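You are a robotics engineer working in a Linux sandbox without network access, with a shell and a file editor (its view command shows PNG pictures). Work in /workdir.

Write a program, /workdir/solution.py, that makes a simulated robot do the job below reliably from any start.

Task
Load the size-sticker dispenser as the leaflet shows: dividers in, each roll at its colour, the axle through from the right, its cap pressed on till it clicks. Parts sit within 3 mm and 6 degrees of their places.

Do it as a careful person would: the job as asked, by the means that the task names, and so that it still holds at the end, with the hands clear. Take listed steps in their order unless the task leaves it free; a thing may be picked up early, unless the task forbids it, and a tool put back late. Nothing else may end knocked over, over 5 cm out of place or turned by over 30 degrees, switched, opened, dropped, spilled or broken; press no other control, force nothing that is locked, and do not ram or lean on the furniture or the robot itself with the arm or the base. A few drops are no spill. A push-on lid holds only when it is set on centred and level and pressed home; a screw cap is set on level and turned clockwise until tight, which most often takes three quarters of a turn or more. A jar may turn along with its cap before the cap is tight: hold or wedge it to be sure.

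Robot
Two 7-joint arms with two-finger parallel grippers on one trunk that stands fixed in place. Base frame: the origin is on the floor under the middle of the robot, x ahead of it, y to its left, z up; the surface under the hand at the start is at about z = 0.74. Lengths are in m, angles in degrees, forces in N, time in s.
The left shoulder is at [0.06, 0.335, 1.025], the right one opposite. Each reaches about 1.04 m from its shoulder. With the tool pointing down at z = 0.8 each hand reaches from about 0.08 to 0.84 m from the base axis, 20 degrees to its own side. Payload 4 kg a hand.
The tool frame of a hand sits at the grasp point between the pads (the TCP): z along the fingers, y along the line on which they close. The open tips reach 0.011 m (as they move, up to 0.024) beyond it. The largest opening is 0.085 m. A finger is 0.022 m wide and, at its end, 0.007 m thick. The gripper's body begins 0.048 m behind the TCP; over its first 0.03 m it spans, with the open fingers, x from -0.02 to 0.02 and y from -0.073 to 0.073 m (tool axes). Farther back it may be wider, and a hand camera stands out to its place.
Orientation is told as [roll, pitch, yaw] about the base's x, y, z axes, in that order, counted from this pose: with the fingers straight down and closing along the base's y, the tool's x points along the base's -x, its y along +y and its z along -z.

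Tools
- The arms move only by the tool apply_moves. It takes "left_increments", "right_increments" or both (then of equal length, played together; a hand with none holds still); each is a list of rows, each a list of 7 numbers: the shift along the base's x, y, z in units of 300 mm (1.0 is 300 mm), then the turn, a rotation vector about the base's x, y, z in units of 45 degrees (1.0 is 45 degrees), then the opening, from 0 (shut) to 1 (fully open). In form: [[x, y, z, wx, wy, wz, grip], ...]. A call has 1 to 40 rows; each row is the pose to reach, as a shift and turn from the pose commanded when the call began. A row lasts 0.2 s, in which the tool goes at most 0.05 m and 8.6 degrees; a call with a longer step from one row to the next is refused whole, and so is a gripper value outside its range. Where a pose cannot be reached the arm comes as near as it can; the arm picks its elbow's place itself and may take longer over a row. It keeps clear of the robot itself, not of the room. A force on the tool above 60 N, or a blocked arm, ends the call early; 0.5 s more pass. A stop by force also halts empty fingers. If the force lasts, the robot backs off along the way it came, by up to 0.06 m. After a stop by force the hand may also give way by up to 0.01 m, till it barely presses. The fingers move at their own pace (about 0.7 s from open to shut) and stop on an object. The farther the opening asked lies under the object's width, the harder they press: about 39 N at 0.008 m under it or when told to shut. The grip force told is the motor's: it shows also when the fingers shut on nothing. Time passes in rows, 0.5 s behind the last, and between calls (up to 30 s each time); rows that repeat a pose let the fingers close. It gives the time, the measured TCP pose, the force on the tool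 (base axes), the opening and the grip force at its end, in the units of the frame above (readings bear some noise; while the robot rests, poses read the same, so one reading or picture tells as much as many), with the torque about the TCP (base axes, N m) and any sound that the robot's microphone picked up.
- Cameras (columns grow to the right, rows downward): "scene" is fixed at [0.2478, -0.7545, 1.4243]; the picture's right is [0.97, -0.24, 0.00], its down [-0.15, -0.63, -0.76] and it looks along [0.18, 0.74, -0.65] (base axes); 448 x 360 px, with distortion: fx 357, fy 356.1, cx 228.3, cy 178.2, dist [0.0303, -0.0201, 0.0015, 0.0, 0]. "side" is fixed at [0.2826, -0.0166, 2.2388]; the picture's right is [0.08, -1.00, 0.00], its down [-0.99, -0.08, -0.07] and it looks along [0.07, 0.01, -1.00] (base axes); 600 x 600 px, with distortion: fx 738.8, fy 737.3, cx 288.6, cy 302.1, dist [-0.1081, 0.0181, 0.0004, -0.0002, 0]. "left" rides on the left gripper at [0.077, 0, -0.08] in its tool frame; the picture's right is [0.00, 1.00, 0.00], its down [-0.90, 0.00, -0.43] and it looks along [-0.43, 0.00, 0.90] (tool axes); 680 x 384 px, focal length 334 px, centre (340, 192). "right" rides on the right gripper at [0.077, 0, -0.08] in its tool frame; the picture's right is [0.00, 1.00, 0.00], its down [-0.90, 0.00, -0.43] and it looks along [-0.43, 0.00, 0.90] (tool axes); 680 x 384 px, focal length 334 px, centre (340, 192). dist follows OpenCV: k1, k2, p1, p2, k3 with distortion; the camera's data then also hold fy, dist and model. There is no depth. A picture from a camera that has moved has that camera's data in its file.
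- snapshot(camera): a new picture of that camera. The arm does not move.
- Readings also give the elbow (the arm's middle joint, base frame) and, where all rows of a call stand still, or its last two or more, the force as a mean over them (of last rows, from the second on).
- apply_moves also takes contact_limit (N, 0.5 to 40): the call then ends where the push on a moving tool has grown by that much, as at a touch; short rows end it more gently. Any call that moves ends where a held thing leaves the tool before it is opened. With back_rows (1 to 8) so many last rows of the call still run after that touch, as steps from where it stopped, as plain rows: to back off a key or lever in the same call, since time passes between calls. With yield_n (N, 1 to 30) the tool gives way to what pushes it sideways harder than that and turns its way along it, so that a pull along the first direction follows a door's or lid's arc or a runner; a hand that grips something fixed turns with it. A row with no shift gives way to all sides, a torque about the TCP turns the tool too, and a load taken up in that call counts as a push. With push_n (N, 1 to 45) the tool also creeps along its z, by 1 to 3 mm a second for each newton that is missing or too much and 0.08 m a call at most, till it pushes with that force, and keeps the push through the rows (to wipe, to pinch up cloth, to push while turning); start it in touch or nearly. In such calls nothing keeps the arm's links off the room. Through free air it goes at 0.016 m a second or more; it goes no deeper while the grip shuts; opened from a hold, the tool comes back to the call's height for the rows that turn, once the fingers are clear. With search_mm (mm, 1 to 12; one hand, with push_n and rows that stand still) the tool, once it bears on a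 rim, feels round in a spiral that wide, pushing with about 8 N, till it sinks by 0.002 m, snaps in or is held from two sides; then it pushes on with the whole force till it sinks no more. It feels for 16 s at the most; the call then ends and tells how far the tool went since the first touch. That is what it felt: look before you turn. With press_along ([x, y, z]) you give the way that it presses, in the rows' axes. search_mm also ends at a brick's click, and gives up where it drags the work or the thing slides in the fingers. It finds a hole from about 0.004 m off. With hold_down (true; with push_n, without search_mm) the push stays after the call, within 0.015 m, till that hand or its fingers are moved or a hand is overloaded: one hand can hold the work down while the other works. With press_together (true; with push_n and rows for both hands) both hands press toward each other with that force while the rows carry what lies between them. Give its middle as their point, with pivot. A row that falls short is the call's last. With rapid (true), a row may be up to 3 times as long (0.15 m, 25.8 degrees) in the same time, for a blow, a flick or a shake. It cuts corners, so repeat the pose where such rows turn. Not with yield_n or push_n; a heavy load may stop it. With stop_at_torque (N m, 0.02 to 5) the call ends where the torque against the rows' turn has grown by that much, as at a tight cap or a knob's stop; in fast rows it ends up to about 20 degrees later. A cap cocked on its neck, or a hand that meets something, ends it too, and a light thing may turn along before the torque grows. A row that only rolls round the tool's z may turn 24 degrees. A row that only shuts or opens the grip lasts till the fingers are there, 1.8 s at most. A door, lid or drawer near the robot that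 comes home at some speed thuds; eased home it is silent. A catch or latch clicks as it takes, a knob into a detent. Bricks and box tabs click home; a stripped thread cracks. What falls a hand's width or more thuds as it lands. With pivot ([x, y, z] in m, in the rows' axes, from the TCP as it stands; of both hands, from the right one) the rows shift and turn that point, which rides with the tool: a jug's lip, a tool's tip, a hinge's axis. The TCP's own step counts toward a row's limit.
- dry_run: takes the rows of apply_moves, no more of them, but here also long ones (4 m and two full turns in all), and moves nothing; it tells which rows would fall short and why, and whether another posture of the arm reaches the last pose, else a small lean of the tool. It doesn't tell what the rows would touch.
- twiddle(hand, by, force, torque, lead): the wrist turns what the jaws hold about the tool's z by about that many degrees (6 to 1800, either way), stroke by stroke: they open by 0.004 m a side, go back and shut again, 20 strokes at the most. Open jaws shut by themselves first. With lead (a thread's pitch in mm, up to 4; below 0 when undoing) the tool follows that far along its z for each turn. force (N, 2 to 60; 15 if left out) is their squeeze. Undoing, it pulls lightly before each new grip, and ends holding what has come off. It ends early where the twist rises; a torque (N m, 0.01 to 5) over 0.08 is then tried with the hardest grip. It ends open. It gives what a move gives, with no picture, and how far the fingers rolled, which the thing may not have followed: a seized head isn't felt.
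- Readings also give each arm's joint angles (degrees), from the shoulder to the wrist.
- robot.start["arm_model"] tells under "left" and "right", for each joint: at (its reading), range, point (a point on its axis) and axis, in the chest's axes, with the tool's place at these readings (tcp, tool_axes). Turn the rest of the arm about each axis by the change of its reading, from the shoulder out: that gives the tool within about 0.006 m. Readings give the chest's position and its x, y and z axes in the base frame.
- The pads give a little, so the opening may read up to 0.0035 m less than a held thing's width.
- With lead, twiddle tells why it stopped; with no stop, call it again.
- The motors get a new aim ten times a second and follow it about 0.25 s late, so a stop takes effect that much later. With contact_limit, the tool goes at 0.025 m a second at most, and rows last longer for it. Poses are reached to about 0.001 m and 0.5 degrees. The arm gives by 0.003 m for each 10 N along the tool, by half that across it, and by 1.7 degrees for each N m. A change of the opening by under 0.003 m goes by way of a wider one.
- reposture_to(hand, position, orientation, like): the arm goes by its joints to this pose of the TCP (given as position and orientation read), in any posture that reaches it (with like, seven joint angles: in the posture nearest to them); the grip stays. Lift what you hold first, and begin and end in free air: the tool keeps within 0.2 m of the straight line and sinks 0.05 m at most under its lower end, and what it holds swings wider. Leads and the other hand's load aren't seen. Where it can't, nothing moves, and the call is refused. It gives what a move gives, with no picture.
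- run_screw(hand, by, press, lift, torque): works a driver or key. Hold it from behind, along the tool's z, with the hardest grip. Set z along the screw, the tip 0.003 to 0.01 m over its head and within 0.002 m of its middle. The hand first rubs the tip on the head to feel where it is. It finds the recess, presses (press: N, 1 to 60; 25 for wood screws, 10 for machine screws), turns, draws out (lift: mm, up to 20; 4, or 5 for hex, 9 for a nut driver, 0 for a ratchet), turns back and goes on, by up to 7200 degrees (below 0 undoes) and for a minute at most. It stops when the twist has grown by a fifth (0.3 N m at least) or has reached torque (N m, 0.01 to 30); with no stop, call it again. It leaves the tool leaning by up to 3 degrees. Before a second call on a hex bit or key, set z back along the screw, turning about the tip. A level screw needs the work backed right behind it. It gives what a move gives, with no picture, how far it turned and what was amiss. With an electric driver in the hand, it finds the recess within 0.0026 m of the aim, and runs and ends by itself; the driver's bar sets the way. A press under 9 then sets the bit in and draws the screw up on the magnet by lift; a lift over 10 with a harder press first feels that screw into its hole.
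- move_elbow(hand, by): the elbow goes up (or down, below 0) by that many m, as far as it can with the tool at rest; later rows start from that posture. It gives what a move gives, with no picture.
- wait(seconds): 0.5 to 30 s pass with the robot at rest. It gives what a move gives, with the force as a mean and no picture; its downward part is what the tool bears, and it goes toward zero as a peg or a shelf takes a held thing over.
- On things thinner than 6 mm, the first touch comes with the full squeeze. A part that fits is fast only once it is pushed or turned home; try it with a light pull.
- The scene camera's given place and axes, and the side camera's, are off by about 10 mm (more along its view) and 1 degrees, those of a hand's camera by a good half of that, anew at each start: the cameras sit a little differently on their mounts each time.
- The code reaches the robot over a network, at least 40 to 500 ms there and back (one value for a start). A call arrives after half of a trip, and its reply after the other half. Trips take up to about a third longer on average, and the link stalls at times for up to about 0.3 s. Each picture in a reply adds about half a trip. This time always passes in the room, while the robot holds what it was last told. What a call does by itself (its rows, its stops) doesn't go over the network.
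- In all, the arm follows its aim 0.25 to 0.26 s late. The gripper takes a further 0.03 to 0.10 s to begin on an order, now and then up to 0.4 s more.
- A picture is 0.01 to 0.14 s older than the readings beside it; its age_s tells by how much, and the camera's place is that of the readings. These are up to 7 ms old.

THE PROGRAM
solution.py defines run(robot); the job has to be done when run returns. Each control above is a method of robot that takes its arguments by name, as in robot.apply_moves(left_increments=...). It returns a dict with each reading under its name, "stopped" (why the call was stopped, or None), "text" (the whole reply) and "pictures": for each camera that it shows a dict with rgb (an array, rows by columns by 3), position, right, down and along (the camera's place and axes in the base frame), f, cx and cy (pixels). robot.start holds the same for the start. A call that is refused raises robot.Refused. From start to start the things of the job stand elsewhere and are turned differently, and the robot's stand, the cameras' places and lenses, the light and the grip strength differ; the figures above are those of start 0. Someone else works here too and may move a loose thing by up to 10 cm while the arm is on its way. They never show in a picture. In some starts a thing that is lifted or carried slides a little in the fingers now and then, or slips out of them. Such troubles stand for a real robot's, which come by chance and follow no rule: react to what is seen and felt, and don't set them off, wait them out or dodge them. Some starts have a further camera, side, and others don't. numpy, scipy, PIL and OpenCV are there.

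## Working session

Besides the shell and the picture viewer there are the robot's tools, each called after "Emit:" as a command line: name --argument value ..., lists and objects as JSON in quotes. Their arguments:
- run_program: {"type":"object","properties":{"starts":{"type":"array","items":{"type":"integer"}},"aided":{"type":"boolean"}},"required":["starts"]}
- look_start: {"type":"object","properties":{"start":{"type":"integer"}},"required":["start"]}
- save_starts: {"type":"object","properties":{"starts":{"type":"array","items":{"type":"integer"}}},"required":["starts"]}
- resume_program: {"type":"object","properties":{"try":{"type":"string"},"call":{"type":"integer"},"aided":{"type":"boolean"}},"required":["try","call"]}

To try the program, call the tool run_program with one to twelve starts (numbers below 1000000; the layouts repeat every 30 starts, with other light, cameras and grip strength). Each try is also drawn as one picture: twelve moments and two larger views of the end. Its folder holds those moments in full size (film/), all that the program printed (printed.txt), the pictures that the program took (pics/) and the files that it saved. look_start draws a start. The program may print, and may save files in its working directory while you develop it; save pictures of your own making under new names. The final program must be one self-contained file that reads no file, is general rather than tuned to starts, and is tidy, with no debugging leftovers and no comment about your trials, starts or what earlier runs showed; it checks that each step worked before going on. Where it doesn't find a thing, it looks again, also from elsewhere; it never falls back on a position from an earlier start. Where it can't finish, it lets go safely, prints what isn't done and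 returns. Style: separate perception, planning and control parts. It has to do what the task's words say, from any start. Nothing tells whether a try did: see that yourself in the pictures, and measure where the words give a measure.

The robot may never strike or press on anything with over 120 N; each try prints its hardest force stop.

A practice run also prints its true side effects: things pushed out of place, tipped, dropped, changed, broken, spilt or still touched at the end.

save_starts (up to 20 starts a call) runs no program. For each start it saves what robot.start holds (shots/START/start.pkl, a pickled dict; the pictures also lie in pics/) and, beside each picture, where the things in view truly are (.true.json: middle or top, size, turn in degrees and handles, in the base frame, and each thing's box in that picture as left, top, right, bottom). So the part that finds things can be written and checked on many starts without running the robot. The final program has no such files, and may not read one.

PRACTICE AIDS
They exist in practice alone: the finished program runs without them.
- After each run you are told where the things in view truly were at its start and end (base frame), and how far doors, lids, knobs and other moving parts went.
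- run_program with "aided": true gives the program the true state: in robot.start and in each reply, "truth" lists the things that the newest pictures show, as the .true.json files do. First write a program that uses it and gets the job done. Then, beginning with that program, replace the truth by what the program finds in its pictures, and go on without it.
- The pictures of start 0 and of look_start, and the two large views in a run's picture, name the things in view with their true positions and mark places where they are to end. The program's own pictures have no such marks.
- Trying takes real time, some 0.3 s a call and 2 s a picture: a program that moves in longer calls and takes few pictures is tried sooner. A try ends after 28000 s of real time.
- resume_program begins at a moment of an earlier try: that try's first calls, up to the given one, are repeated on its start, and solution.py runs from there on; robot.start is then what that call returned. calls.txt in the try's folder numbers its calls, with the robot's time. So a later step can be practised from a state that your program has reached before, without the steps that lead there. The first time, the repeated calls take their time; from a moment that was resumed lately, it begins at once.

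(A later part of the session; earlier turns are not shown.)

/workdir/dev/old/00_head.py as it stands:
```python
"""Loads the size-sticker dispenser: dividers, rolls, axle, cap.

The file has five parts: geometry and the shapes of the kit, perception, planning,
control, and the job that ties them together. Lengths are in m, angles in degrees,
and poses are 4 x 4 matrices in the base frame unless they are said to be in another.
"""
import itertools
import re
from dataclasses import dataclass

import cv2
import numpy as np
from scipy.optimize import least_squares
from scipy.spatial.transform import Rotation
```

```bash
cd /workdir/dev; ls; wc -l p/*; cat mk.sh; cat p/00_head.py p/10_geometry.py
```

```text
aided1.py
aided2.py
aided3.py
anlog.py
ax1.py
ax2.py
ax3.py
ax4.py
base.py
cal1.py
cal2.py
calls.py
col1.py
col2.py
collect.py
ctl.py
dl.py
ed.py
g1.py
geo.py
lib.py
mk.sh
noise.py
old
p
sm.py
spy.py
t.py
t1.py
t2.py
t_cal.py
t_d.py
t_p.py
t_s.py
view.py
x_cap.py
x_dry.py
   17 p/00_head.py
  275 p/10_geometry.py
  508 p/20_perception.py
  260 p/30_planning.py
  286 p/40_control.py
  322 p/50_job.py
 1668 total
#!/bin/bash
cd /workdir/dev; cat p/*.py "$@" > ../solution.py; python3 -c "import ast;ast.parse(open('/workdir/solution.py').read())"; wc -l ../solution.py
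"""Loads the size-sticker dispenser: dividers, rolls, axle, cap.

The file goes from geometry and the shapes of the kit through perception, planning and
control to the job that ties them together. Lengths are in m and angles in degrees.
Poses are 4 x 4 matrices, in the base frame unless they are said to be in another.
"""
import contextlib
import functools
import itertools
import re
from dataclasses import dataclass, replace

import cv2
import numpy as np
from scipy.optimize import least_squares
from scipy.spatial.transform import Rotation

# ----------------------------------------------------------------------------------------
# Geometry
# ----------------------------------------------------------------------------------------

MM = 0.001
X, Y, Z = np.eye(3)
TOOL_DOWN = np.diag([-1.0, 1.0, -1.0])
norm, inverse = np.linalg.norm, np.linalg.inv


def unit(vectors):
    vectors = np.asarray(vectors, float)
    return vectors / np.maximum(norm(vectors, axis=-1, keepdims=True), 1e-12)


def turn(vector):
    """Rotation matrix of a rotation vector in degrees."""
    return Rotation.from_rotvec(np.radians(vector)).as_matrix()


def turn_vector(rotation):
    return np.degrees(Rotation.from_matrix(rotation).as_rotvec())


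def angle(a, b):
    return np.degrees(np.arccos(np.clip(unit(a) @ unit(b), -1, 1)))


def shortest_turn(a, b):
    """Rotation vector that takes direction a to direction b."""
    return unit(np.cross(a, b)) * angle(a, b)


def frame(position=(0, 0, 0), rotation=np.eye(3)):
    pose = np.eye(4)
    pose[:3, :3], pose[:3, 3] = rotation, position
    return pose


def shifted(pose, shift):
    return frame(pose[:3, 3] + shift, pose[:3, :3])


def swung(pose, vector, pivot):
    """The pose turned by a rotation vector about a point."""
    rotation = turn(vector)
    return frame(pivot + rotation @ (pose[:3, 3] - pivot), rotation @ pose[:3, :3])


def place(pose, points):
    return np.asarray(points) @ pose[:3, :3].T + pose[:3, 3]


def distance(a, b):
    return norm(a[:3, 3] - b[:3, 3])


def turn_between(a, b):
    return norm(turn_vector(a[:3, :3] @ b[:3, :3].T))


def attitude(yaw, lean=(0, 0, 0)):
    """Axes of a tool that points down, is turned by yaw and then leaned."""
    return turn(lean) @ turn(yaw * Z) @ TOOL_DOWN


def yaw_and_lean(tool):
    lean = shortest_turn(-Z, tool[:3, 2])
    closing = turn(-lean) @ tool[:3, 1]
    return np.degrees(np.arctan2(-closing[0], closing[1])), lean


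def upright(axis):
    """Axes with y along the given axis and z as near to up as can be."""
    y = unit(axis)
    x = unit(np.cross(y, Z)) if abs(y[2]) < 0.9999 else X
    return np.column_stack([x, y, np.cross(x, y)])


class Prism:
    """A convex outline in x and z (counter-clockwise, mm), drawn out along y."""

    def __init__(self, outline, y_from, y_to):
        outline = np.array(outline, float) * MM
        self.rings = [np.insert(outline, 1, y * MM, axis=1) for y in sorted((y_from, y_to))]
        self.corners = np.vstack(self.rings)
        self.middle = self.corners.mean(axis=0)
        sides = np.roll(self.rings[0], -1, axis=0) - self.rings[0]
        self.directions = np.vstack([unit(sides), Y])
        self.normals = np.vstack([unit(np.cross(Y, sides)), -Y, Y])
        self.offsets = (self.corners @ self.normals.T).max(axis=0)

    @classmethod
    def cylinder(cls, radius, y_from, y_to, sides):
        around = np.arange(sides) * 2 * np.pi / sides
        return cls(radius * np.c_[np.cos(around), np.sin(around)], y_from, y_to)

    @classmethod
    def box(cls, xs, ys, zs):
        return cls([(xs[0], zs[0]), (xs[1], zs[0]), (xs[1], zs[1]), (xs[0], zs[1])], *ys)

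    def edges(self):
        """Each edge as its two ends and the normals of the two faces that meet there."""
        count = len(self.rings[0])
        for i in range(count):
            yield self.rings[0][i], self.rings[1][i], self.normals[i], self.normals[(i - 1) % count]
            for ring, end in zip(self.rings, (-Y, Y)):
                yield ring[i], ring[(i + 1) % count], self.normals[i], end

    def heights(self, points):
        """How far the points lie outside each face."""
        return points @ self.normals.T - self.offsets


class Shape:
    """A rigid body made of prisms, with points spread along all its edges."""

    def __init__(self, *prisms, spacing=6 * MM, creased=False):
        self.prisms, self.creased = prisms, creased
        self.corners = np.vstack([prism.corners for prism in prisms])
        rows = []
        for prism in prisms:
            for start, end, first, second in prism.edges():
                count = int(np.ceil(norm(end - start) / spacing - 0.1))
                for share in (np.arange(count) + 0.5) / max(count, 1):
                    rows.append((start + share * (end - start), (end - start) / count,
                                 first, second, prism.middle))
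        self.points, self.spans, self.first_face, self.second_face, self.middles = (
            np.array(column) for column in zip(*rows))

    def faces_seen(self, eyes):
        """For each eye (in the shape's frame) and edge point, how many of its faces show."""
        return sum((eyes @ faces.T > (faces * self.points).sum(axis=1)).astype(np.int8)
                   for faces in (self.first_face, self.second_face))


@dataclass(frozen=True, eq=False)
class Thing:
    shape: Shape
    pose: np.ndarray
    colour: str = None

    def at(self, pose):
        return Thing(self.shape, pose, self.colour)

    @property
    def centre(self):
        return place(self.pose, self.shape.corners.mean(axis=0))

    def corners(self):
        return [place(self.pose, prism.corners) for prism in self.shape.prisms]

    def bounds(self):
        """The lowest and the highest coordinates of each prism."""
        return np.array([(corners.min(axis=0), corners.max(axis=0)) for corners in self.corners])

    @property
    def bottom(self):
        return self.bounds[:, 0, 2].min()


def carried(things, pose):
    """Things that are given in the frame of the pose."""
    return [thing.at(pose @ thing.pose) for thing in things]


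def gap(some, others, enough=30 * MM):
    """The least gap between two groups of things, up to enough; below 0 where they overlap."""
    least = enough
    for a, b in itertools.product(some, others):
        apart = np.maximum(a.bounds[:, None, 0] - b.bounds[:, 1], b.bounds[:, 0] - a.bounds[:, None, 1])
        for i, j in np.argwhere(apart.max(axis=2) < least):
            first, second = a.shape.prisms[i], b.shape.prisms[j]
            to_a, to_b = a.pose[:3, :3].T, b.pose[:3, :3].T
            across = np.cross((first.directions @ to_a)[:, None], second.directions @ to_b)
            axes = np.vstack([first.normals @ to_a, second.normals @ to_b,
                              unit(across[norm(across, axis=2) > 0.01])])
            p, q = a.corners[i] @ axes.T, b.corners[j] @ axes.T
            least = min(least, max((p.min(axis=0) - q.max(axis=0)).max(),
                                   (q.min(axis=0) - p.max(axis=0)).max()))
    return least


def hidden(points, eye, things, margin=0.7 * MM):
    """Which points lie in or behind one of the things, seen from eye."""
    result = np.zeros(len(points), bool)
    for thing in things:
        to_local = inverse(thing.pose)
        for prism in thing.shape.prisms:
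            start = prism.heights(place(to_local, eye)) - margin
            fall = start - prism.heights(place(to_local, points)) + margin + 1e-12
            enters = np.where(fall > 0, start / fall, 0).max(axis=1)
            result |= enters < np.where(fall < 0, start / fall, 1).min(axis=1)
    return result


# ----------------------------------------------------------------------------------------
# The kit and the robot
#
# Each part's frame has y along the axle's line and z up when the part is in its place.
# The dispenser's frame lies in the middle of that line, with the labels towards -x.
# ----------------------------------------------------------------------------------------

DIVIDER = Shape(Prism([(-38, -30), (38, -30), (38, 14), (16, 48), (-16, 48), (-38, 14)], -2, 2),
                creased=True)
ROLL = Shape(Prism.cylinder(28, -12.5, 12.5, sides=32))
CAP = Shape(Prism.cylinder(10.8, -9.5, 9.5, sides=32), spacing=3 * MM)  # its bore opens to -y
AXLE = Shape(Prism.cylinder(10.8, -19.6, -0.4, sides=24), Prism.cylinder(4, -2, 210, sides=16))

END_PLATE = [(-42, -30), (42, -30), (42, 2), (16, 22), (-16, 22), (-42, 2)]
WALLS = Shape(
    Prism(END_PLATE, -98, -94),
    Prism(END_PLATE, 94, 98),
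    Prism([(12, -30), (42, -30), (42, -10), (30, -10), (12, -28)], -94, 94),
    Prism([(-42, -30), (-12, -30), (-12, -28), (-30, -10), (-42, -10)], -94, 94))
DISPENSER = Shape(Prism.box((-68, 50), (-104, 104), (-38, -30)), *WALLS.prisms)
AXLE_HEIGHT = 38 * MM                   # of the axle's line over the board
AXLE_LENGTH = 210 * MM                  # from the knob to the tip
CAP_SEAT = 108.5 * MM                   # from the dispenser's middle to the pressed cap's
HALF_SPAN = 98 * MM                     # from the dispenser's middle to an end plate's outside
PITCH = 32 * MM
SLOTS = np.arange(-2, 3) * PITCH
BAYS = np.arange(2.5, -3, -1) * PITCH   # from the left, as the leaflet fills them
LABELS = Shape(*(Prism.box((-65, -45), (y - 14, y + 14), (-30.21, -30.2)) for y in BAYS / MM),
               spacing=4 * MM)
LABEL_CENTRES = np.array([prism.middle for prism in LABELS.prisms])

# What holds each part at first, in a frame on the board below the part's.
HOLDERS = {
    DIVIDER: Shape(Prism.box((-25, 25), (-39, 39), (0, 20))),
    ROLL: Shape(*(Prism.box(xs, (-35, 35), (0, 7)) for xs in ((-22, -16), (16, 22)))),
    AXLE: Shape(*(Prism.box((-11, 11), ys, (0, 20)) for ys in ((22, 38), (162, 178)))),
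    CAP: Shape(Prism.box((-12, 12), (-11, 11), (0, 3)))}

BOARD_THICKNESS = 9 * MM
TABLE_HEIGHT = 0.74
SLAB = Shape(Prism.box((0, 2000), (-2000, 2000), (-100, 0)), spacing=1)
LEAFLET_STAND = Shape(Prism([(0, 0), (250, 0), (250, 300)], -600, 600), spacing=1)

FULL_OPENING = 85 * MM
UPPER_ARM, FOREARM, WRIST_LENGTH = 0.4208, 0.3143, 0.3095
SHOULDERS = {"left": np.array([0.06, 0.335, 1.025]), "right": np.array([0.06, -0.335, 1.025])}
OTHER_SIDE = {"left": "right", "right": "left"}


def finger_reach(opening):
    """How far the finger tips stand out beyond the TCP."""
    return np.sqrt(0.05715 ** 2 - (opening / 2 - 0.0055) ** 2) - 0.0330


@functools.cache
def fingers(opening):
    """The two fingers with their links, in the tool's frame."""
    half, tip = opening / 2 / MM, finger_reach(opening) / MM
    sections = [(11, half, half + 7, tip - 6, tip),
                (11, half, half + 12, tip - 42, tip - 6),
                (14, half, half + 31, tip - 55, tip - 42),
                (19, 0, 63 + half / 4, -90, tip - 60)]
    return Shape(*(Prism.box((-width, width), (side * inner, side * outer), (back, front))
                   for width, inner, outer, back, front in sections for side in (-1, 1)),
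                 spacing=3 * MM)


# The gripper's body, the hand's camera and the wrist, in the tool's frame.
HAND_BODY = Shape(*(Prism.box(*box) for box in [
    ((-20, 20), (-42, 42), (-100, -48)), ((-37, 37), (-37, 37), (-220, -100)),
    ((63, 97), (-16, 16), (-113, -83)), ((-55, -30), (-25, 25), (-119, -84)),
    ((35, 80), (-50, 50), (-167, -137)), ((-45, 45), (-45, 45), (-350, -220))]), spacing=10 * MM)


def hand_parts(opening):
    return [Thing(fingers(round(opening, 3)), np.eye(4)), Thing(HAND_BODY, np.eye(4))]
```

```bash
cd /workdir/dev; cat p/20_perception.py
```

```text
# ----------------------------------------------------------------------------------------
# Perception
# ----------------------------------------------------------------------------------------

BOARD_RGB = np.array([0.35, 0.50, 0.46], np.float32)
HUES = {"red": 2, "orange": 29, "yellow": 50, "green": 137, "blue": 217, "purple": 269}
SHADING = {"white": 0.0, "grey": 0.85}      # share of a change in brightness that is no edge


def ramp(values, zero, one):
    return np.clip((values - zero) / (one - zero), 0, 1)


def sample(image, pixels):
    """The image's values at the pixels, and 0 outside it."""
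    flat = pixels.reshape(-1, 2).astype(np.float32)
    rows = np.pad(flat, ((0, -len(flat) % 256 + 256), (0, 0))).reshape(-1, 256, 2)
    values = cv2.remap(image, rows, None, cv2.INTER_LINEAR).reshape(-1, *image.shape[2:])
    return values[:len(flat)].reshape(*pixels.shape[:-1], *image.shape[2:])


def likeness(rgb, colour):
    """From 0 to 1, how well each pixel fits a colour of the kit."""
    hue, saturation, value = cv2.split(cv2.cvtColor(rgb, cv2.COLOR_RGB2HSV))
    if colour == "board":
        return ramp(abs(hue - 166), 20, 13) * ramp(abs(saturation - 0.33), 0.16, 0.11)
    if colour == "white":
        bluish = (rgb[..., 2] - rgb[..., 0]) / np.maximum(value, 0.01)
        neutral = np.maximum(ramp(bluish, 0.11, 0.06), ramp(value, 0.7, 0.8))
        return ramp(saturation, 0.27, 0.2) * ramp(value, 0.3, 0.42) * neutral
    if colour == "grey":
        return ramp(saturation, 0.25, 0.17)
    if colour == "vivid":
        return ramp(saturation, 0.2, 0.35) * ramp(abs(hue - 166), 10, 20) * ramp(value, 0.3, 0.4)
    off = abs((hue - HUES[colour] + 180) % 360 - 180)
    least = 0.4 if colour == "orange" else 0.22             # the wood is a pale orange
    return ramp(off, 12, 8) * ramp(saturation, least, least + 0.1) * ramp(value, 0.1, 0.2)


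class Camera:
    """How a camera sits on its hand: as it is told, and the error that calibration finds."""

    def __init__(self, picture, tool):
        axes = np.column_stack([picture[name] for name in ("right", "down", "along")])
        self.told = inverse(tool) @ frame(picture["position"], Rotation.from_matrix(axes).as_matrix())
        self.set_error(np.zeros(6))

    def set_error(self, error):
        self.error, self.mount = error, self.told @ frame(error[:3], turn(error[3:]))


class View:
    """A picture of a hand's camera, white-balanced on the board."""

    def __init__(self, picture, camera, tool, opening):
        self.camera, self.tool, self.likenesses = camera, tool, {}
        self.focal = picture["f"]
        self.principal = np.array([picture["cx"], picture["cy"]]) - 0.5
        rgb = cv2.GaussianBlur(picture["rgb"].astype(np.float32) / 255, (0, 0), 0.6)
        hue, saturation, value = cv2.split(cv2.cvtColor(rgb, cv2.COLOR_RGB2HSV))
        greenish = (abs(hue - 160) < 35) & (saturation > 0.15) & (value > 0.15)
        self.rgb = rgb * (BOARD_RGB / np.median(rgb[greenish], axis=0) if greenish.any() else 1)
        self.unblocked = 1 - self.silhouette([Thing(fingers(round(opening, 3)), tool)], grow=4)

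    @property
    def pose(self):
        return self.tool @ self.camera.mount

    @property
    def eye(self):
        return self.pose[:3, 3]

    def project(self, points):
        local = place(inverse(self.pose), points)
        return self.principal + self.focal * local[..., :2] / np.maximum(local[..., 2:], 5 * MM)

    def on_level(self, pixels, height):
        """Where the pixels' rays meet that height."""
        rays = np.c_[(pixels - self.principal) / self.focal, np.ones(len(pixels))] @ self.pose[:3, :3].T
        return self.eye + rays * ((height - self.eye[2]) / np.minimum(rays[:, 2], -0.05))[:, None]

    def shows(self, points):
        return sample(self.unblocked, self.project(points)) > 0.99

    def silhouette(self, things, grow=0):
        mask = np.zeros(self.rgb.shape[:2], np.uint8)
        for thing in things:
            for prism in thing.shape.prisms:
                pixels = self.project(place(thing.pose, prism.corners))
                cv2.fillConvexPoly(mask, cv2.convexHull(np.round(pixels).astype(np.int32)), 1)
        return cv2.dilate(mask, np.ones((2 * grow + 1,) * 2, np.uint8)).astype(np.float32)

    def likeness(self, colour):
        if colour not in self.likenesses:
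            self.likenesses[colour] = likeness(self.rgb, colour)
        return self.likenesses[colour]

    def outline(self, thing, others):
        """Indices of the thing's edge points that show in this picture."""
        shape = thing.shape
        faces = shape.faces_seen(place(inverse(thing.pose), self.eye))
        index = np.flatnonzero(faces >= 1 if shape.creased else faces == 1)
        index = index[self.shows(place(thing.pose, shape.points[index]))]
        points = place(thing.pose, shape.points[index])
        return index[~(hidden(points, self.eye, others) | hidden(points, self.eye, [thing], -0.3 * MM))]

    def edges(self, thing, index, reach):
        """The picture's strongest edge within reach (px) of each of those edge points.

        Gives the pixels, the normals, which point into the thing, and whether one was found.
        """
        shape = thing.shape
        pixels, ahead, middles = (self.project(place(thing.pose, points[index])) for points in
                                  (shape.points, shape.points + shape.spans, shape.middles))
        along = unit(ahead - pixels)
        normals = along[:, ::-1] * (1, -1)
        normals *= np.where(((middles - pixels) * normals).sum(axis=1) < 0, -1, 1)[:, None]
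        steps = np.arange(-reach - 1, reach + 1.01, 0.5)
        line = pixels[:, None] + steps[:, None] * normals[:, None]
        profile = sum(sample(self.rgb, line + side * along[:, None]) for side in (-1, 0, 1)) / 3
        profile -= SHADING.get(thing.colour, 0.4) * profile.mean(axis=2, keepdims=True)
        slope, steps = norm(profile[:, 2:] - profile[:, :-2], axis=2), steps[1:-1]
        inside, outside = (sample(self.likeness(thing.colour), line[:, 1:-1] + side * normals[:, None])
                           for side in (1.5, -1.5))
        odds = (0.1 + inside * (1 - 0.7 * outside)) * np.exp(-0.5 * (steps / reach) ** 2)
        best = np.argmax(np.sqrt(slope) * odds, axis=1)
        for _ in range(2):
            best = np.clip(best, 1, len(steps) - 2)
            best += np.argmax([slope[np.arange(len(best)), best + side] for side in (-1, 0, 1)], axis=0) - 1
        best = np.clip(best, 1, len(steps) - 2)
        before, peak, after = (slope[np.arange(len(best)), best + side] for side in (-1, 0, 1))
        found = (peak > 0.015) & (peak > 0.97 * np.maximum(before, after))
        found &= norm(ahead - pixels, axis=1) > 1
        nudge = np.clip((before - after) / np.minimum(before - 2 * peak + after, -1e-6) / 2, -1, 1)
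        return pixels + (steps[best] + nudge / 2)[:, None] * normals, normals, found


FREE = np.array([3 * MM] * 3 + [5.0] * 3)           # how far a fit may shift and turn a thing
LEVEL, SLIDING, LENGTHWISE, SINKING = FREE * np.maximum(1e-4, [
    (1, 1, 1, 0, 0, 1), (1, 1, 0, 0, 0, 1), (0, 1, 0, 0, 0, 0), (0, 0, 1, 0, 0, 0)])
SURE, DOUBTFUL = 0.6, 0.4                           # support to take a fit at once, or at all
MOUNT_PLAY = np.array([5 * MM] * 3 + [0.6] * 3)


def adjust(thing, matches, freedom, cameras=()):
    """Moves the thing, and the given cameras, till its points meet their pixels.

    Each match is a view, points in the thing's frame, their pixels and the picture
    directions along which a miss counts.
    """
    def moved(steps):
        for camera, values in zip(cameras, steps[6:].reshape(-1, 6)):
            camera.set_error(values * MOUNT_PLAY)
        change = steps[:6] * freedom
        return shifted(swung(thing.pose, change[3:], thing.centre), change[:3])

    def misses(steps):
        pose = moved(steps)
        return np.concatenate([((view.project(place(pose, points)) - pixels) * ways).sum(axis=1)
                               for view, points, pixels, ways in matches] + [0.3 * steps])

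    start = np.concatenate([np.zeros(6)] + [camera.error / MOUNT_PLAY for camera in cameras])
    fit = least_squares(misses, start, loss="soft_l1", f_scale=0.3, max_nfev=25, xtol=1e-4)
    return thing.at(moved(fit.x))


def refine(thing, views, others, freedom=FREE, cameras=(), reaches=(4, 3, 2, 1.5)):
    """Fits a thing that is roughly placed to the edges in the views."""
    for reach in reaches:
        matches = []
        for view in views:
            index = view.outline(thing, others)
            pixels, normals, found = view.edges(thing, index, reach)
            matches.append((view, thing.shape.points[index[found]], pixels[found], normals[found]))
        thing = adjust(thing, matches, freedom, cameras)
    return thing


def support(thing, views, others):
    """The share of the thing's visible outline that the views bear out, from 0 to 1."""
    met, expected = 0, 10
    for view in views:
        index = view.outline(thing, others)
        tolerance = max(1.2, 0.7 * MM * view.focal / norm(thing.centre - view.eye))
        pixels, normals, found = view.edges(thing, index, tolerance + 0.8)
        found &= norm(pixels - view.project(place(thing.pose, thing.shape.points[index])), axis=1) < tolerance
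        met += (found * sample(view.likeness(thing.colour), pixels + 2 * normals)).sum()
        expected += len(index)
    return float(met / expected)


def label_spots(view, height):
    """Patches of a label's size and colour, each as its colour, pixel and place."""
    spots = []
    for colour in HUES:
        mask = (view.likeness(colour) * view.unblocked > 0.5).astype(np.uint8)
        for contour in cv2.findContours(mask, cv2.RETR_EXTERNAL, cv2.CHAIN_APPROX_NONE)[0]:
            rim = view.on_level(contour[:, 0].astype(float), height)[:, :2] / MM
            middle, sides, _ = cv2.minAreaRect(rim.astype(np.float32))
            if 14 < min(sides) < 24 and 22 < max(sides) < 32:
                spot = np.append(np.array(middle) * MM, height)
                spots.append((colour, view.project(spot), spot))
    return spots


def find_labels(view, height, colours=None):
    """The dispenser's rough pose from its row of labels, and the spot seen for each bay.

    Without the colours' order all six labels must show; with it, three will do.
    """
    spots, best = label_spots(view, height), None
    for first, last in itertools.permutations(spots, 2):
        bays = [colours.index(spot[0]) for spot in (first, last)] if colours else [0, 5]
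        gap = first[2] - last[2]
        if bays[0] >= bays[1] or gap[1] < 0 or abs(norm(gap) / PITCH / np.diff(bays) - 1) > 0.1:
            continue
        axes = upright(gap)
        pose = frame((first[2] + last[2]) / 2 - axes @ LABEL_CENTRES[bays].mean(axis=0), axes)
        seen = {bay: spot for bay, centre in enumerate(place(pose, LABEL_CENTRES)) for spot in spots
                if norm(spot[2] - centre) < 5 * MM and (not colours or spot[0] == colours[bay])}
        if len({spot[0] for spot in seen.values()}) >= (3 if colours else 6):
            best = max(best or (pose, seen), (pose, seen), key=lambda found: len(found[1]))
    return best


def calibrate(pose, views, colours, cameras):
    """Finds the dispenser's pose together with how each camera really sits on its hand."""
    matches = []
    for view in views:
        found = find_labels(view, place(pose, LABEL_CENTRES)[0, 2], colours)
        for bay, spot in (found[1] if found else {}).items():
            matches.append((view, LABEL_CENTRES[[bay, bay]], spot[1], np.eye(2) / 3))
    labels = adjust(Thing(LABELS, pose, "vivid"), matches, LEVEL * (5, 5, 5, 1, 1, 1), cameras)
    return refine(labels, views, [Thing(WALLS, labels.pose)], LEVEL, cameras, reaches=(3, 2, 1.5, 1.5))


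class Search:
    """Looks for a part of known shape and colour in any pose, by its outline in several views."""

    def __init__(self, part, views, floor, known):
        self.part, self.views, self.floor = part, views, floor
        self.middle = part.shape.corners.mean(axis=0)
        self.random = np.random.default_rng(0)
        self.evidence = [self.weigh(view, known) for view in views]

    def weigh(self, view, known):
        """For each pixel from -1 (the part is not there) over 0 (can't tell) to 1."""
        colour = self.part.colour
        evidence = (2 * view.likeness(colour) - 1) * view.unblocked
        unexplained = evidence * (1 - view.silhouette(known, grow=1))
        if colour in HUES:
            alike = [thing for thing in known if thing.colour in (colour, "vivid")]
            return np.maximum(unexplained, evidence * (1 - view.silhouette(alike, grow=1)))
        # Pale parts can be told only against the board, not against the table.
        board = cv2.erode((view.likeness("board") > 0.8).astype(np.uint8), np.ones((5, 5), np.uint8))
        if board.any():
            cv2.fillConvexPoly(board, cv2.convexHull(cv2.findNonZero(board)), 1)
        return unexplained * board

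    def likely_centres(self, count):
        """Points drawn where many views show the part's colour."""
        points = [np.zeros((0, 3))]
        blurred = [cv2.GaussianBlur(evidence, (0, 0), 1.5) for evidence in self.evidence]
        for view, evidence in zip(self.views, blurred):
            pixels = np.argwhere(evidence > 0.3)[:, ::-1]
            if len(pixels):
                heights = self.floor + self.random.exponential(0.035, 4 * count) - 5 * MM
                points.append(view.on_level(self.random.choice(pixels, 4 * count), heights))
        points = np.vstack(points)
        if not len(points):
            return points
        votes = sum(sample(evidence, view.project(points)) for view, evidence in zip(self.views, blurred))
        odds = np.exp(votes.astype(float))
        return self.random.choice(points, count, p=odds / odds.sum())

    def scores(self, rotations, centres, blur):
        """How well each pose fills its outline with the colour and leaves it outside."""
        shape, total = self.part.shape, np.zeros(len(centres))
        origins = centres - rotations @ self.middle
        triples = np.stack([shape.points, shape.points + shape.spans, shape.middles], axis=1)
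        for view, evidence in zip(self.views, self.evidence):
            evidence = cv2.GaussianBlur(evidence, (0, 0), blur)
            shown = np.flatnonzero(view.shows(centres))
            eyes = np.einsum("nij,ni->nj", rotations[shown], view.eye - origins[shown])
            which, index = np.nonzero(shape.faces_seen(eyes) == 1)
            which = shown[which]
            placed = triples[index] @ rotations[which].transpose(0, 2, 1) + origins[which, None]
            pixels, ahead, middles = view.project(placed).transpose(1, 0, 2)
            lengths, inward = norm(ahead - pixels, axis=1), middles - pixels
            across = unit(ahead - pixels)[:, ::-1] * (1, -1)
            across *= (blur + 1) * np.sign((across * inward).sum(axis=1))[:, None]
            fit = (sample(evidence, pixels + across) - 0.6 * sample(evidence, pixels - across)
                   + 0.4 * sample(evidence, pixels + 0.4 * inward))
            total += (np.bincount(which, fit * lengths, len(centres))
                      / (np.bincount(which, lengths, len(centres)) + 1))
        return total

    def climb(self, rotations, centres, resting, effort):
        """The best poses after random steps from these, in which the worst drop out."""
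        def scored(rotations, centres, blur):
            corners = self.part.shape.corners - self.middle
            lowest = self.floor - (rotations[:, 2] @ corners.T).min(axis=1)
            least, most = (0, 10 * MM) if resting else (-BOARD_THICKNESS, 0.1)
            centres[:, 2] = np.clip(centres[:, 2], lowest + least, lowest + most)
            return self.scores(rotations, centres, blur)

        scores = scored(rotations, centres, 3)
        spread = np.array([10 * MM] * 3 + [0 if resting else 20] * 2 + [20])
        for count, step in zip(np.geomspace(5 * effort, 3, effort).astype(int), np.geomspace(1, 0.06, effort)):
            keep, tries = np.argsort(-scores)[:count], 25 * effort // count + 1
            sizes = step * self.random.uniform(0.2, 1.3, (count, tries, 1)) * (np.arange(tries) > 0)[:, None]
            moves = (self.random.normal(size=(count, tries, 6)) * sizes * spread).reshape(-1, 6)
            rotations = turn(moves[:, 3:]) @ np.repeat(rotations[keep], tries, axis=0)
            centres = np.repeat(centres[keep], tries, axis=0) + moves[:, :3]
            scores = scored(rotations, centres, 0.7 + 2.3 * step).reshape(count, tries)
            best = np.arange(count) * tries + scores.argmax(axis=1)
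            rotations, centres, scores = rotations[best], centres[best], scores.max(axis=1)
        return [self.part.at(frame(centre - rotation @ self.middle, rotation))
                for rotation, centre in zip(rotations, centres)]

    def resting(self, tipped):
        """Candidates on the board or a holder, standing as in the dispenser or tipped flat."""
        centres = self.likely_centres(1000)
        if not len(centres):
            return []
        rotations = turn(Z * self.random.uniform(0, 360, (len(centres), 1))) @ turn(90 * tipped * X)
        return self.climb(rotations, centres, resting=True, effort=12)

    def tumbled(self):
        """Candidates that lean on something or lie on top of it."""
        centres = self.likely_centres(4000)
        if not len(centres):
            return []
        rotations = Rotation.random(len(centres), random_state=self.random).as_matrix()
        return self.climb(rotations, centres, resting=False, effort=26)


def bore_sign(cap, views):
    """Above 0 if the bore shows at the cap's -y end or a smooth face at the other; 0 if neither."""
    disc = np.array([(x, 0, z) for x in range(-6, 7) for z in range(-6, 7) if np.hypot(x, z) < 6.5]) * MM
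    shading = np.c_[disc[:, ::2], np.ones(len(disc))]
    total = 0.0
    for view, end in itertools.product(views, (-1, 1)):
        face = place(cap.pose, disc + end * 10 * MM * Y)
        pixels, slant = view.project(face), angle(view.eye - face.mean(axis=0), end * cap.pose[:3, 1])
        if slant < 60 and sample(view.likeness("red") * view.unblocked, pixels).mean() > 0.6:
            red = np.log(sample(view.rgb, pixels)[:, 0] + 0.02)
            roughness = np.std(red - shading @ np.linalg.lstsq(shading, red, rcond=None)[0])
            total -= end * np.clip(np.log(roughness / 0.04), -1, 1)
    return total


def find_held(part, views, others):
    """A round part in the fingers as the views show it, or None; it may have slid down."""
    freedom = FREE if len(views) > 1 else SINKING
    fits = [refine(part.at(shifted(part.pose, -slide * Z)), views, others, freedom)
            for slide in np.arange(0, 13, 3) * MM]
    values = [support(fit, views, others) for fit in fits]
    if max(values) < DOUBTFUL:
        return None
    pose = fits[np.argmax(values)].pose
    return part.at(frame(pose[:3, 3], turn(shortest_turn(part.pose[:3, 1], pose[:3, 1])) @ part.pose[:3, :3]))


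class Bench:
    """What is known of the dispenser, the parts and the board."""

    GRID = np.moveaxis(np.mgrid[0.1:0.9:0.004, -0.9:0.7:0.004], 0, -1)

    def __init__(self, labels, colours):
        self.labels, self.colours = labels, colours
        self.floor = labels.pose[2, 3] - AXLE_HEIGHT
        self.kit = {f"{colour} roll": Thing(ROLL, None, colour) for colour in colours}
        self.kit |= {f"divider {i + 1}": Thing(DIVIDER, None, "white") for i in range(len(SLOTS))}
        self.kit |= {"axle": Thing(AXLE, None, "grey"), "cap": Thing(CAP, None, "red")}
        self.parts = {}                 # those of the kit whose pose is known
        self.holders = {}
        self.board = self.bare = None

    @property
    def dispenser(self):
        return Thing(DISPENSER, self.labels.pose)

    def along_axle(self, y):
        return self.labels.pose @ frame(y * Y)

    def seats(self, part):
        """The poses in the dispenser at which the part may end."""
        if part.shape is ROLL:
            return [self.along_axle(BAYS[self.colours.index(part.colour)])]
        return [self.along_axle(y) for y in {DIVIDER: SLOTS, AXLE: [-HALF_SPAN], CAP: [CAP_SEAT]}[part.shape]]

    @staticmethod
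    def sits_at(part, seat):
        local = inverse(seat) @ part.pose
        axis = abs(local[1, 1]) if part.shape in (DIVIDER, ROLL) else local[1, 1]
        level = min(axis, local[2, 2]) if part.shape is DIVIDER else axis
        return norm(local[:3, 3]) < 2.8 * MM and level > np.cos(np.radians(5.5))

    def is_seated(self, name):
        part = self.parts.get(name)
        return part is not None and any(self.sits_at(part, seat) for seat in self.seats(part))

    def free_seats(self, name):
        """The part's seats that no other part is in the way of, the farthest first."""
        part = self.parts[name]
        others = [other for key, other in self.parts.items() if key != name and not self.is_seated(key)]
        taken = [other for key, other in self.parts.items() if key != name and other.shape is part.shape]
        seats = [seat for seat in self.seats(part) if gap([part.at(seat)], others, 0) > -2 * MM
                 and not any(self.sits_at(other, seat) for other in taken)]
        return sorted(seats, key=lambda seat: -distance(seat, part.pose))

    def things(self, but=None):
        """Everything known that stands on the board."""
        return [self.dispenser, *self.holders.values(),
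                *(part for name, part in self.parts.items() if name != but)]

    def ground(self):
        """The table, the board and the leaflet's stand, which begins behind all parts."""
        table = Thing(SLAB, frame((self.floor - BOARD_THICKNESS) * Z))
        if self.board is None:
            return [table]
        stand = Thing(LEAFLET_STAND, self.board.pose @ frame(self.board.shape.corners.max(axis=0) * X))
        while gap([stand], self.parts.values(), MM) < 0:
            stand = stand.at(shifted(stand.pose, 4 * MM * X))
        return [table, self.board, stand]

    def map_board(self, views):
        """Finds the board's outline and how far each point on it is from anything not bare."""
        points = np.insert(self.GRID, 2, self.floor, axis=2)
        votes = sum(sample(view.likeness("board") * view.unblocked, view.project(points)) for view in views)
        bare = cv2.morphologyEx((votes > 0.7).astype(np.uint8), cv2.MORPH_OPEN, np.ones((3, 3), np.uint8))
        self.bare = cv2.distanceTransform(bare, cv2.DIST_L2, 3) * 4 * MM
        contours = cv2.findContours(bare, cv2.RETR_EXTERNAL, cv2.CHAIN_APPROX_SIMPLE)[0]
        rim = self.GRID[tuple(max(contours, key=cv2.contourArea)[:, 0, ::-1].T)]
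        middle, sides, yaw = cv2.minAreaRect((rim / MM).astype(np.float32))
        quarters = round(yaw / 90)
        depth, width = np.roll(sides, quarters) / 2 + 2
        shape = Shape(Prism.box((-depth, depth), (-width, width), (-BOARD_THICKNESS / MM, 0)), spacing=1)
        self.board = Thing(shape, frame([*np.array(middle) * MM, self.floor], turn((yaw - 90 * quarters) * Z)))

    def level_at(self, point):
        """The height of the board or, beside it, of the table."""
        beside = self.board.shape.prisms[0].heights(place(inverse(self.board.pose), [*point[:2], self.floor]))
        return self.floor - BOARD_THICKNESS * (beside.max() > 10 * MM)

    def room(self, points):
        """How far the bare board reaches round each of these points."""
        return sample(self.bare, (points[..., 1::-1] - self.GRID[0, 0, ::-1]) / (4 * MM))

    def track_dispenser(self, views, slack, covers=()):
        """Follows the loose dispenser and what sits in it, if it has moved by more than slack.

        Tells whether it showed at all.
        """
        seated = {name: part for name, part in self.parts.items() if self.is_seated(name)}
        covers = [*covers, *(part for name, part in self.parts.items() if name not in seated)]
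        rough = [found[0] for view in views if (found := find_labels(view, self.labels.centre[2], self.colours))]
        for pose in [self.labels.pose] + rough:
            others = covers + [Thing(WALLS, pose)] + carried(seated.values(), pose @ inverse(self.labels.pose))
            labels = refine(self.labels.at(pose), views, others, SLIDING)
            if support(labels, views, others) > SURE:
                if abs(labels.bounds - self.labels.bounds).max() > slack:
                    self.parts.update(zip(seated, carried(seated.values(), labels.pose @ inverse(self.labels.pose))))
                    self.labels = labels
                return True
        return False

    def locate(self, name, views):
        """Finds a part in the views, first where it was; one that does not show counts as lost."""
        last, kind = self.parts.pop(name, None), self.kit[name]
        known, covers = list(self.parts.values()), self.things()
        alike = self.dispenser if kind.shape is AXLE else self.labels
        search = functools.cache(lambda: Search(kind, views, self.floor, known + [alike]))
        stages = [lambda: self.on_line(kind, views, covers),
                  lambda: [last] if last else [],
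                  lambda: [kind.at(seat) for seat in self.seats(kind)],
                  lambda: search().resting(False) + ([] if kind.shape is AXLE else search().resting(True)),
                  lambda: search().tumbled()]
        best = DOUBTFUL
        for stage in stages:
            # Little shows of a part on the axle's line, but there it can only move one way.
            freedom, weight = (LENGTHWISE, 1.5) if stage is stages[0] else (FREE, 1)
            for candidate in stage():
                fit = refine(candidate, views, covers, freedom)
                value = weight * support(fit, views, covers)
                if value > best and self.is_possible(fit, known):
                    self.parts[name], best = fit, value
            if best > SURE:
                break
        return best

    def on_line(self, kind, views, covers):
        """The likeliest pose, if any, of the axle or cap on the axle's line."""
        travel = {AXLE: np.arange(0, -200, -3), CAP: np.arange(-3, 18, 2)}.get(kind.shape, ())
        tries = [kind.at(self.seats(kind)[0] @ frame(out * MM * Y)) for out in travel]
        return sorted(tries, key=lambda part: support(part, views, covers))[-1:]

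    def note_holder(self, name):
        """Takes it that the part lies in its holder."""
        pose = self.parts[name].pose
        below = frame([*pose[:2, 3], self.floor], upright(pose[:3, 1] * (1, 1, 0)))
        self.holders[name] = Thing(HOLDERS[self.kit[name].shape], below)

    def is_possible(self, part, known):
        """No part lies within another, but for the axle."""
        solid = [other for other in known if AXLE not in (other.shape, part.shape)]
        return gap([part], solid, 0) > -3 * MM and part.bottom > self.floor - BOARD_THICKNESS - 4 * MM
```

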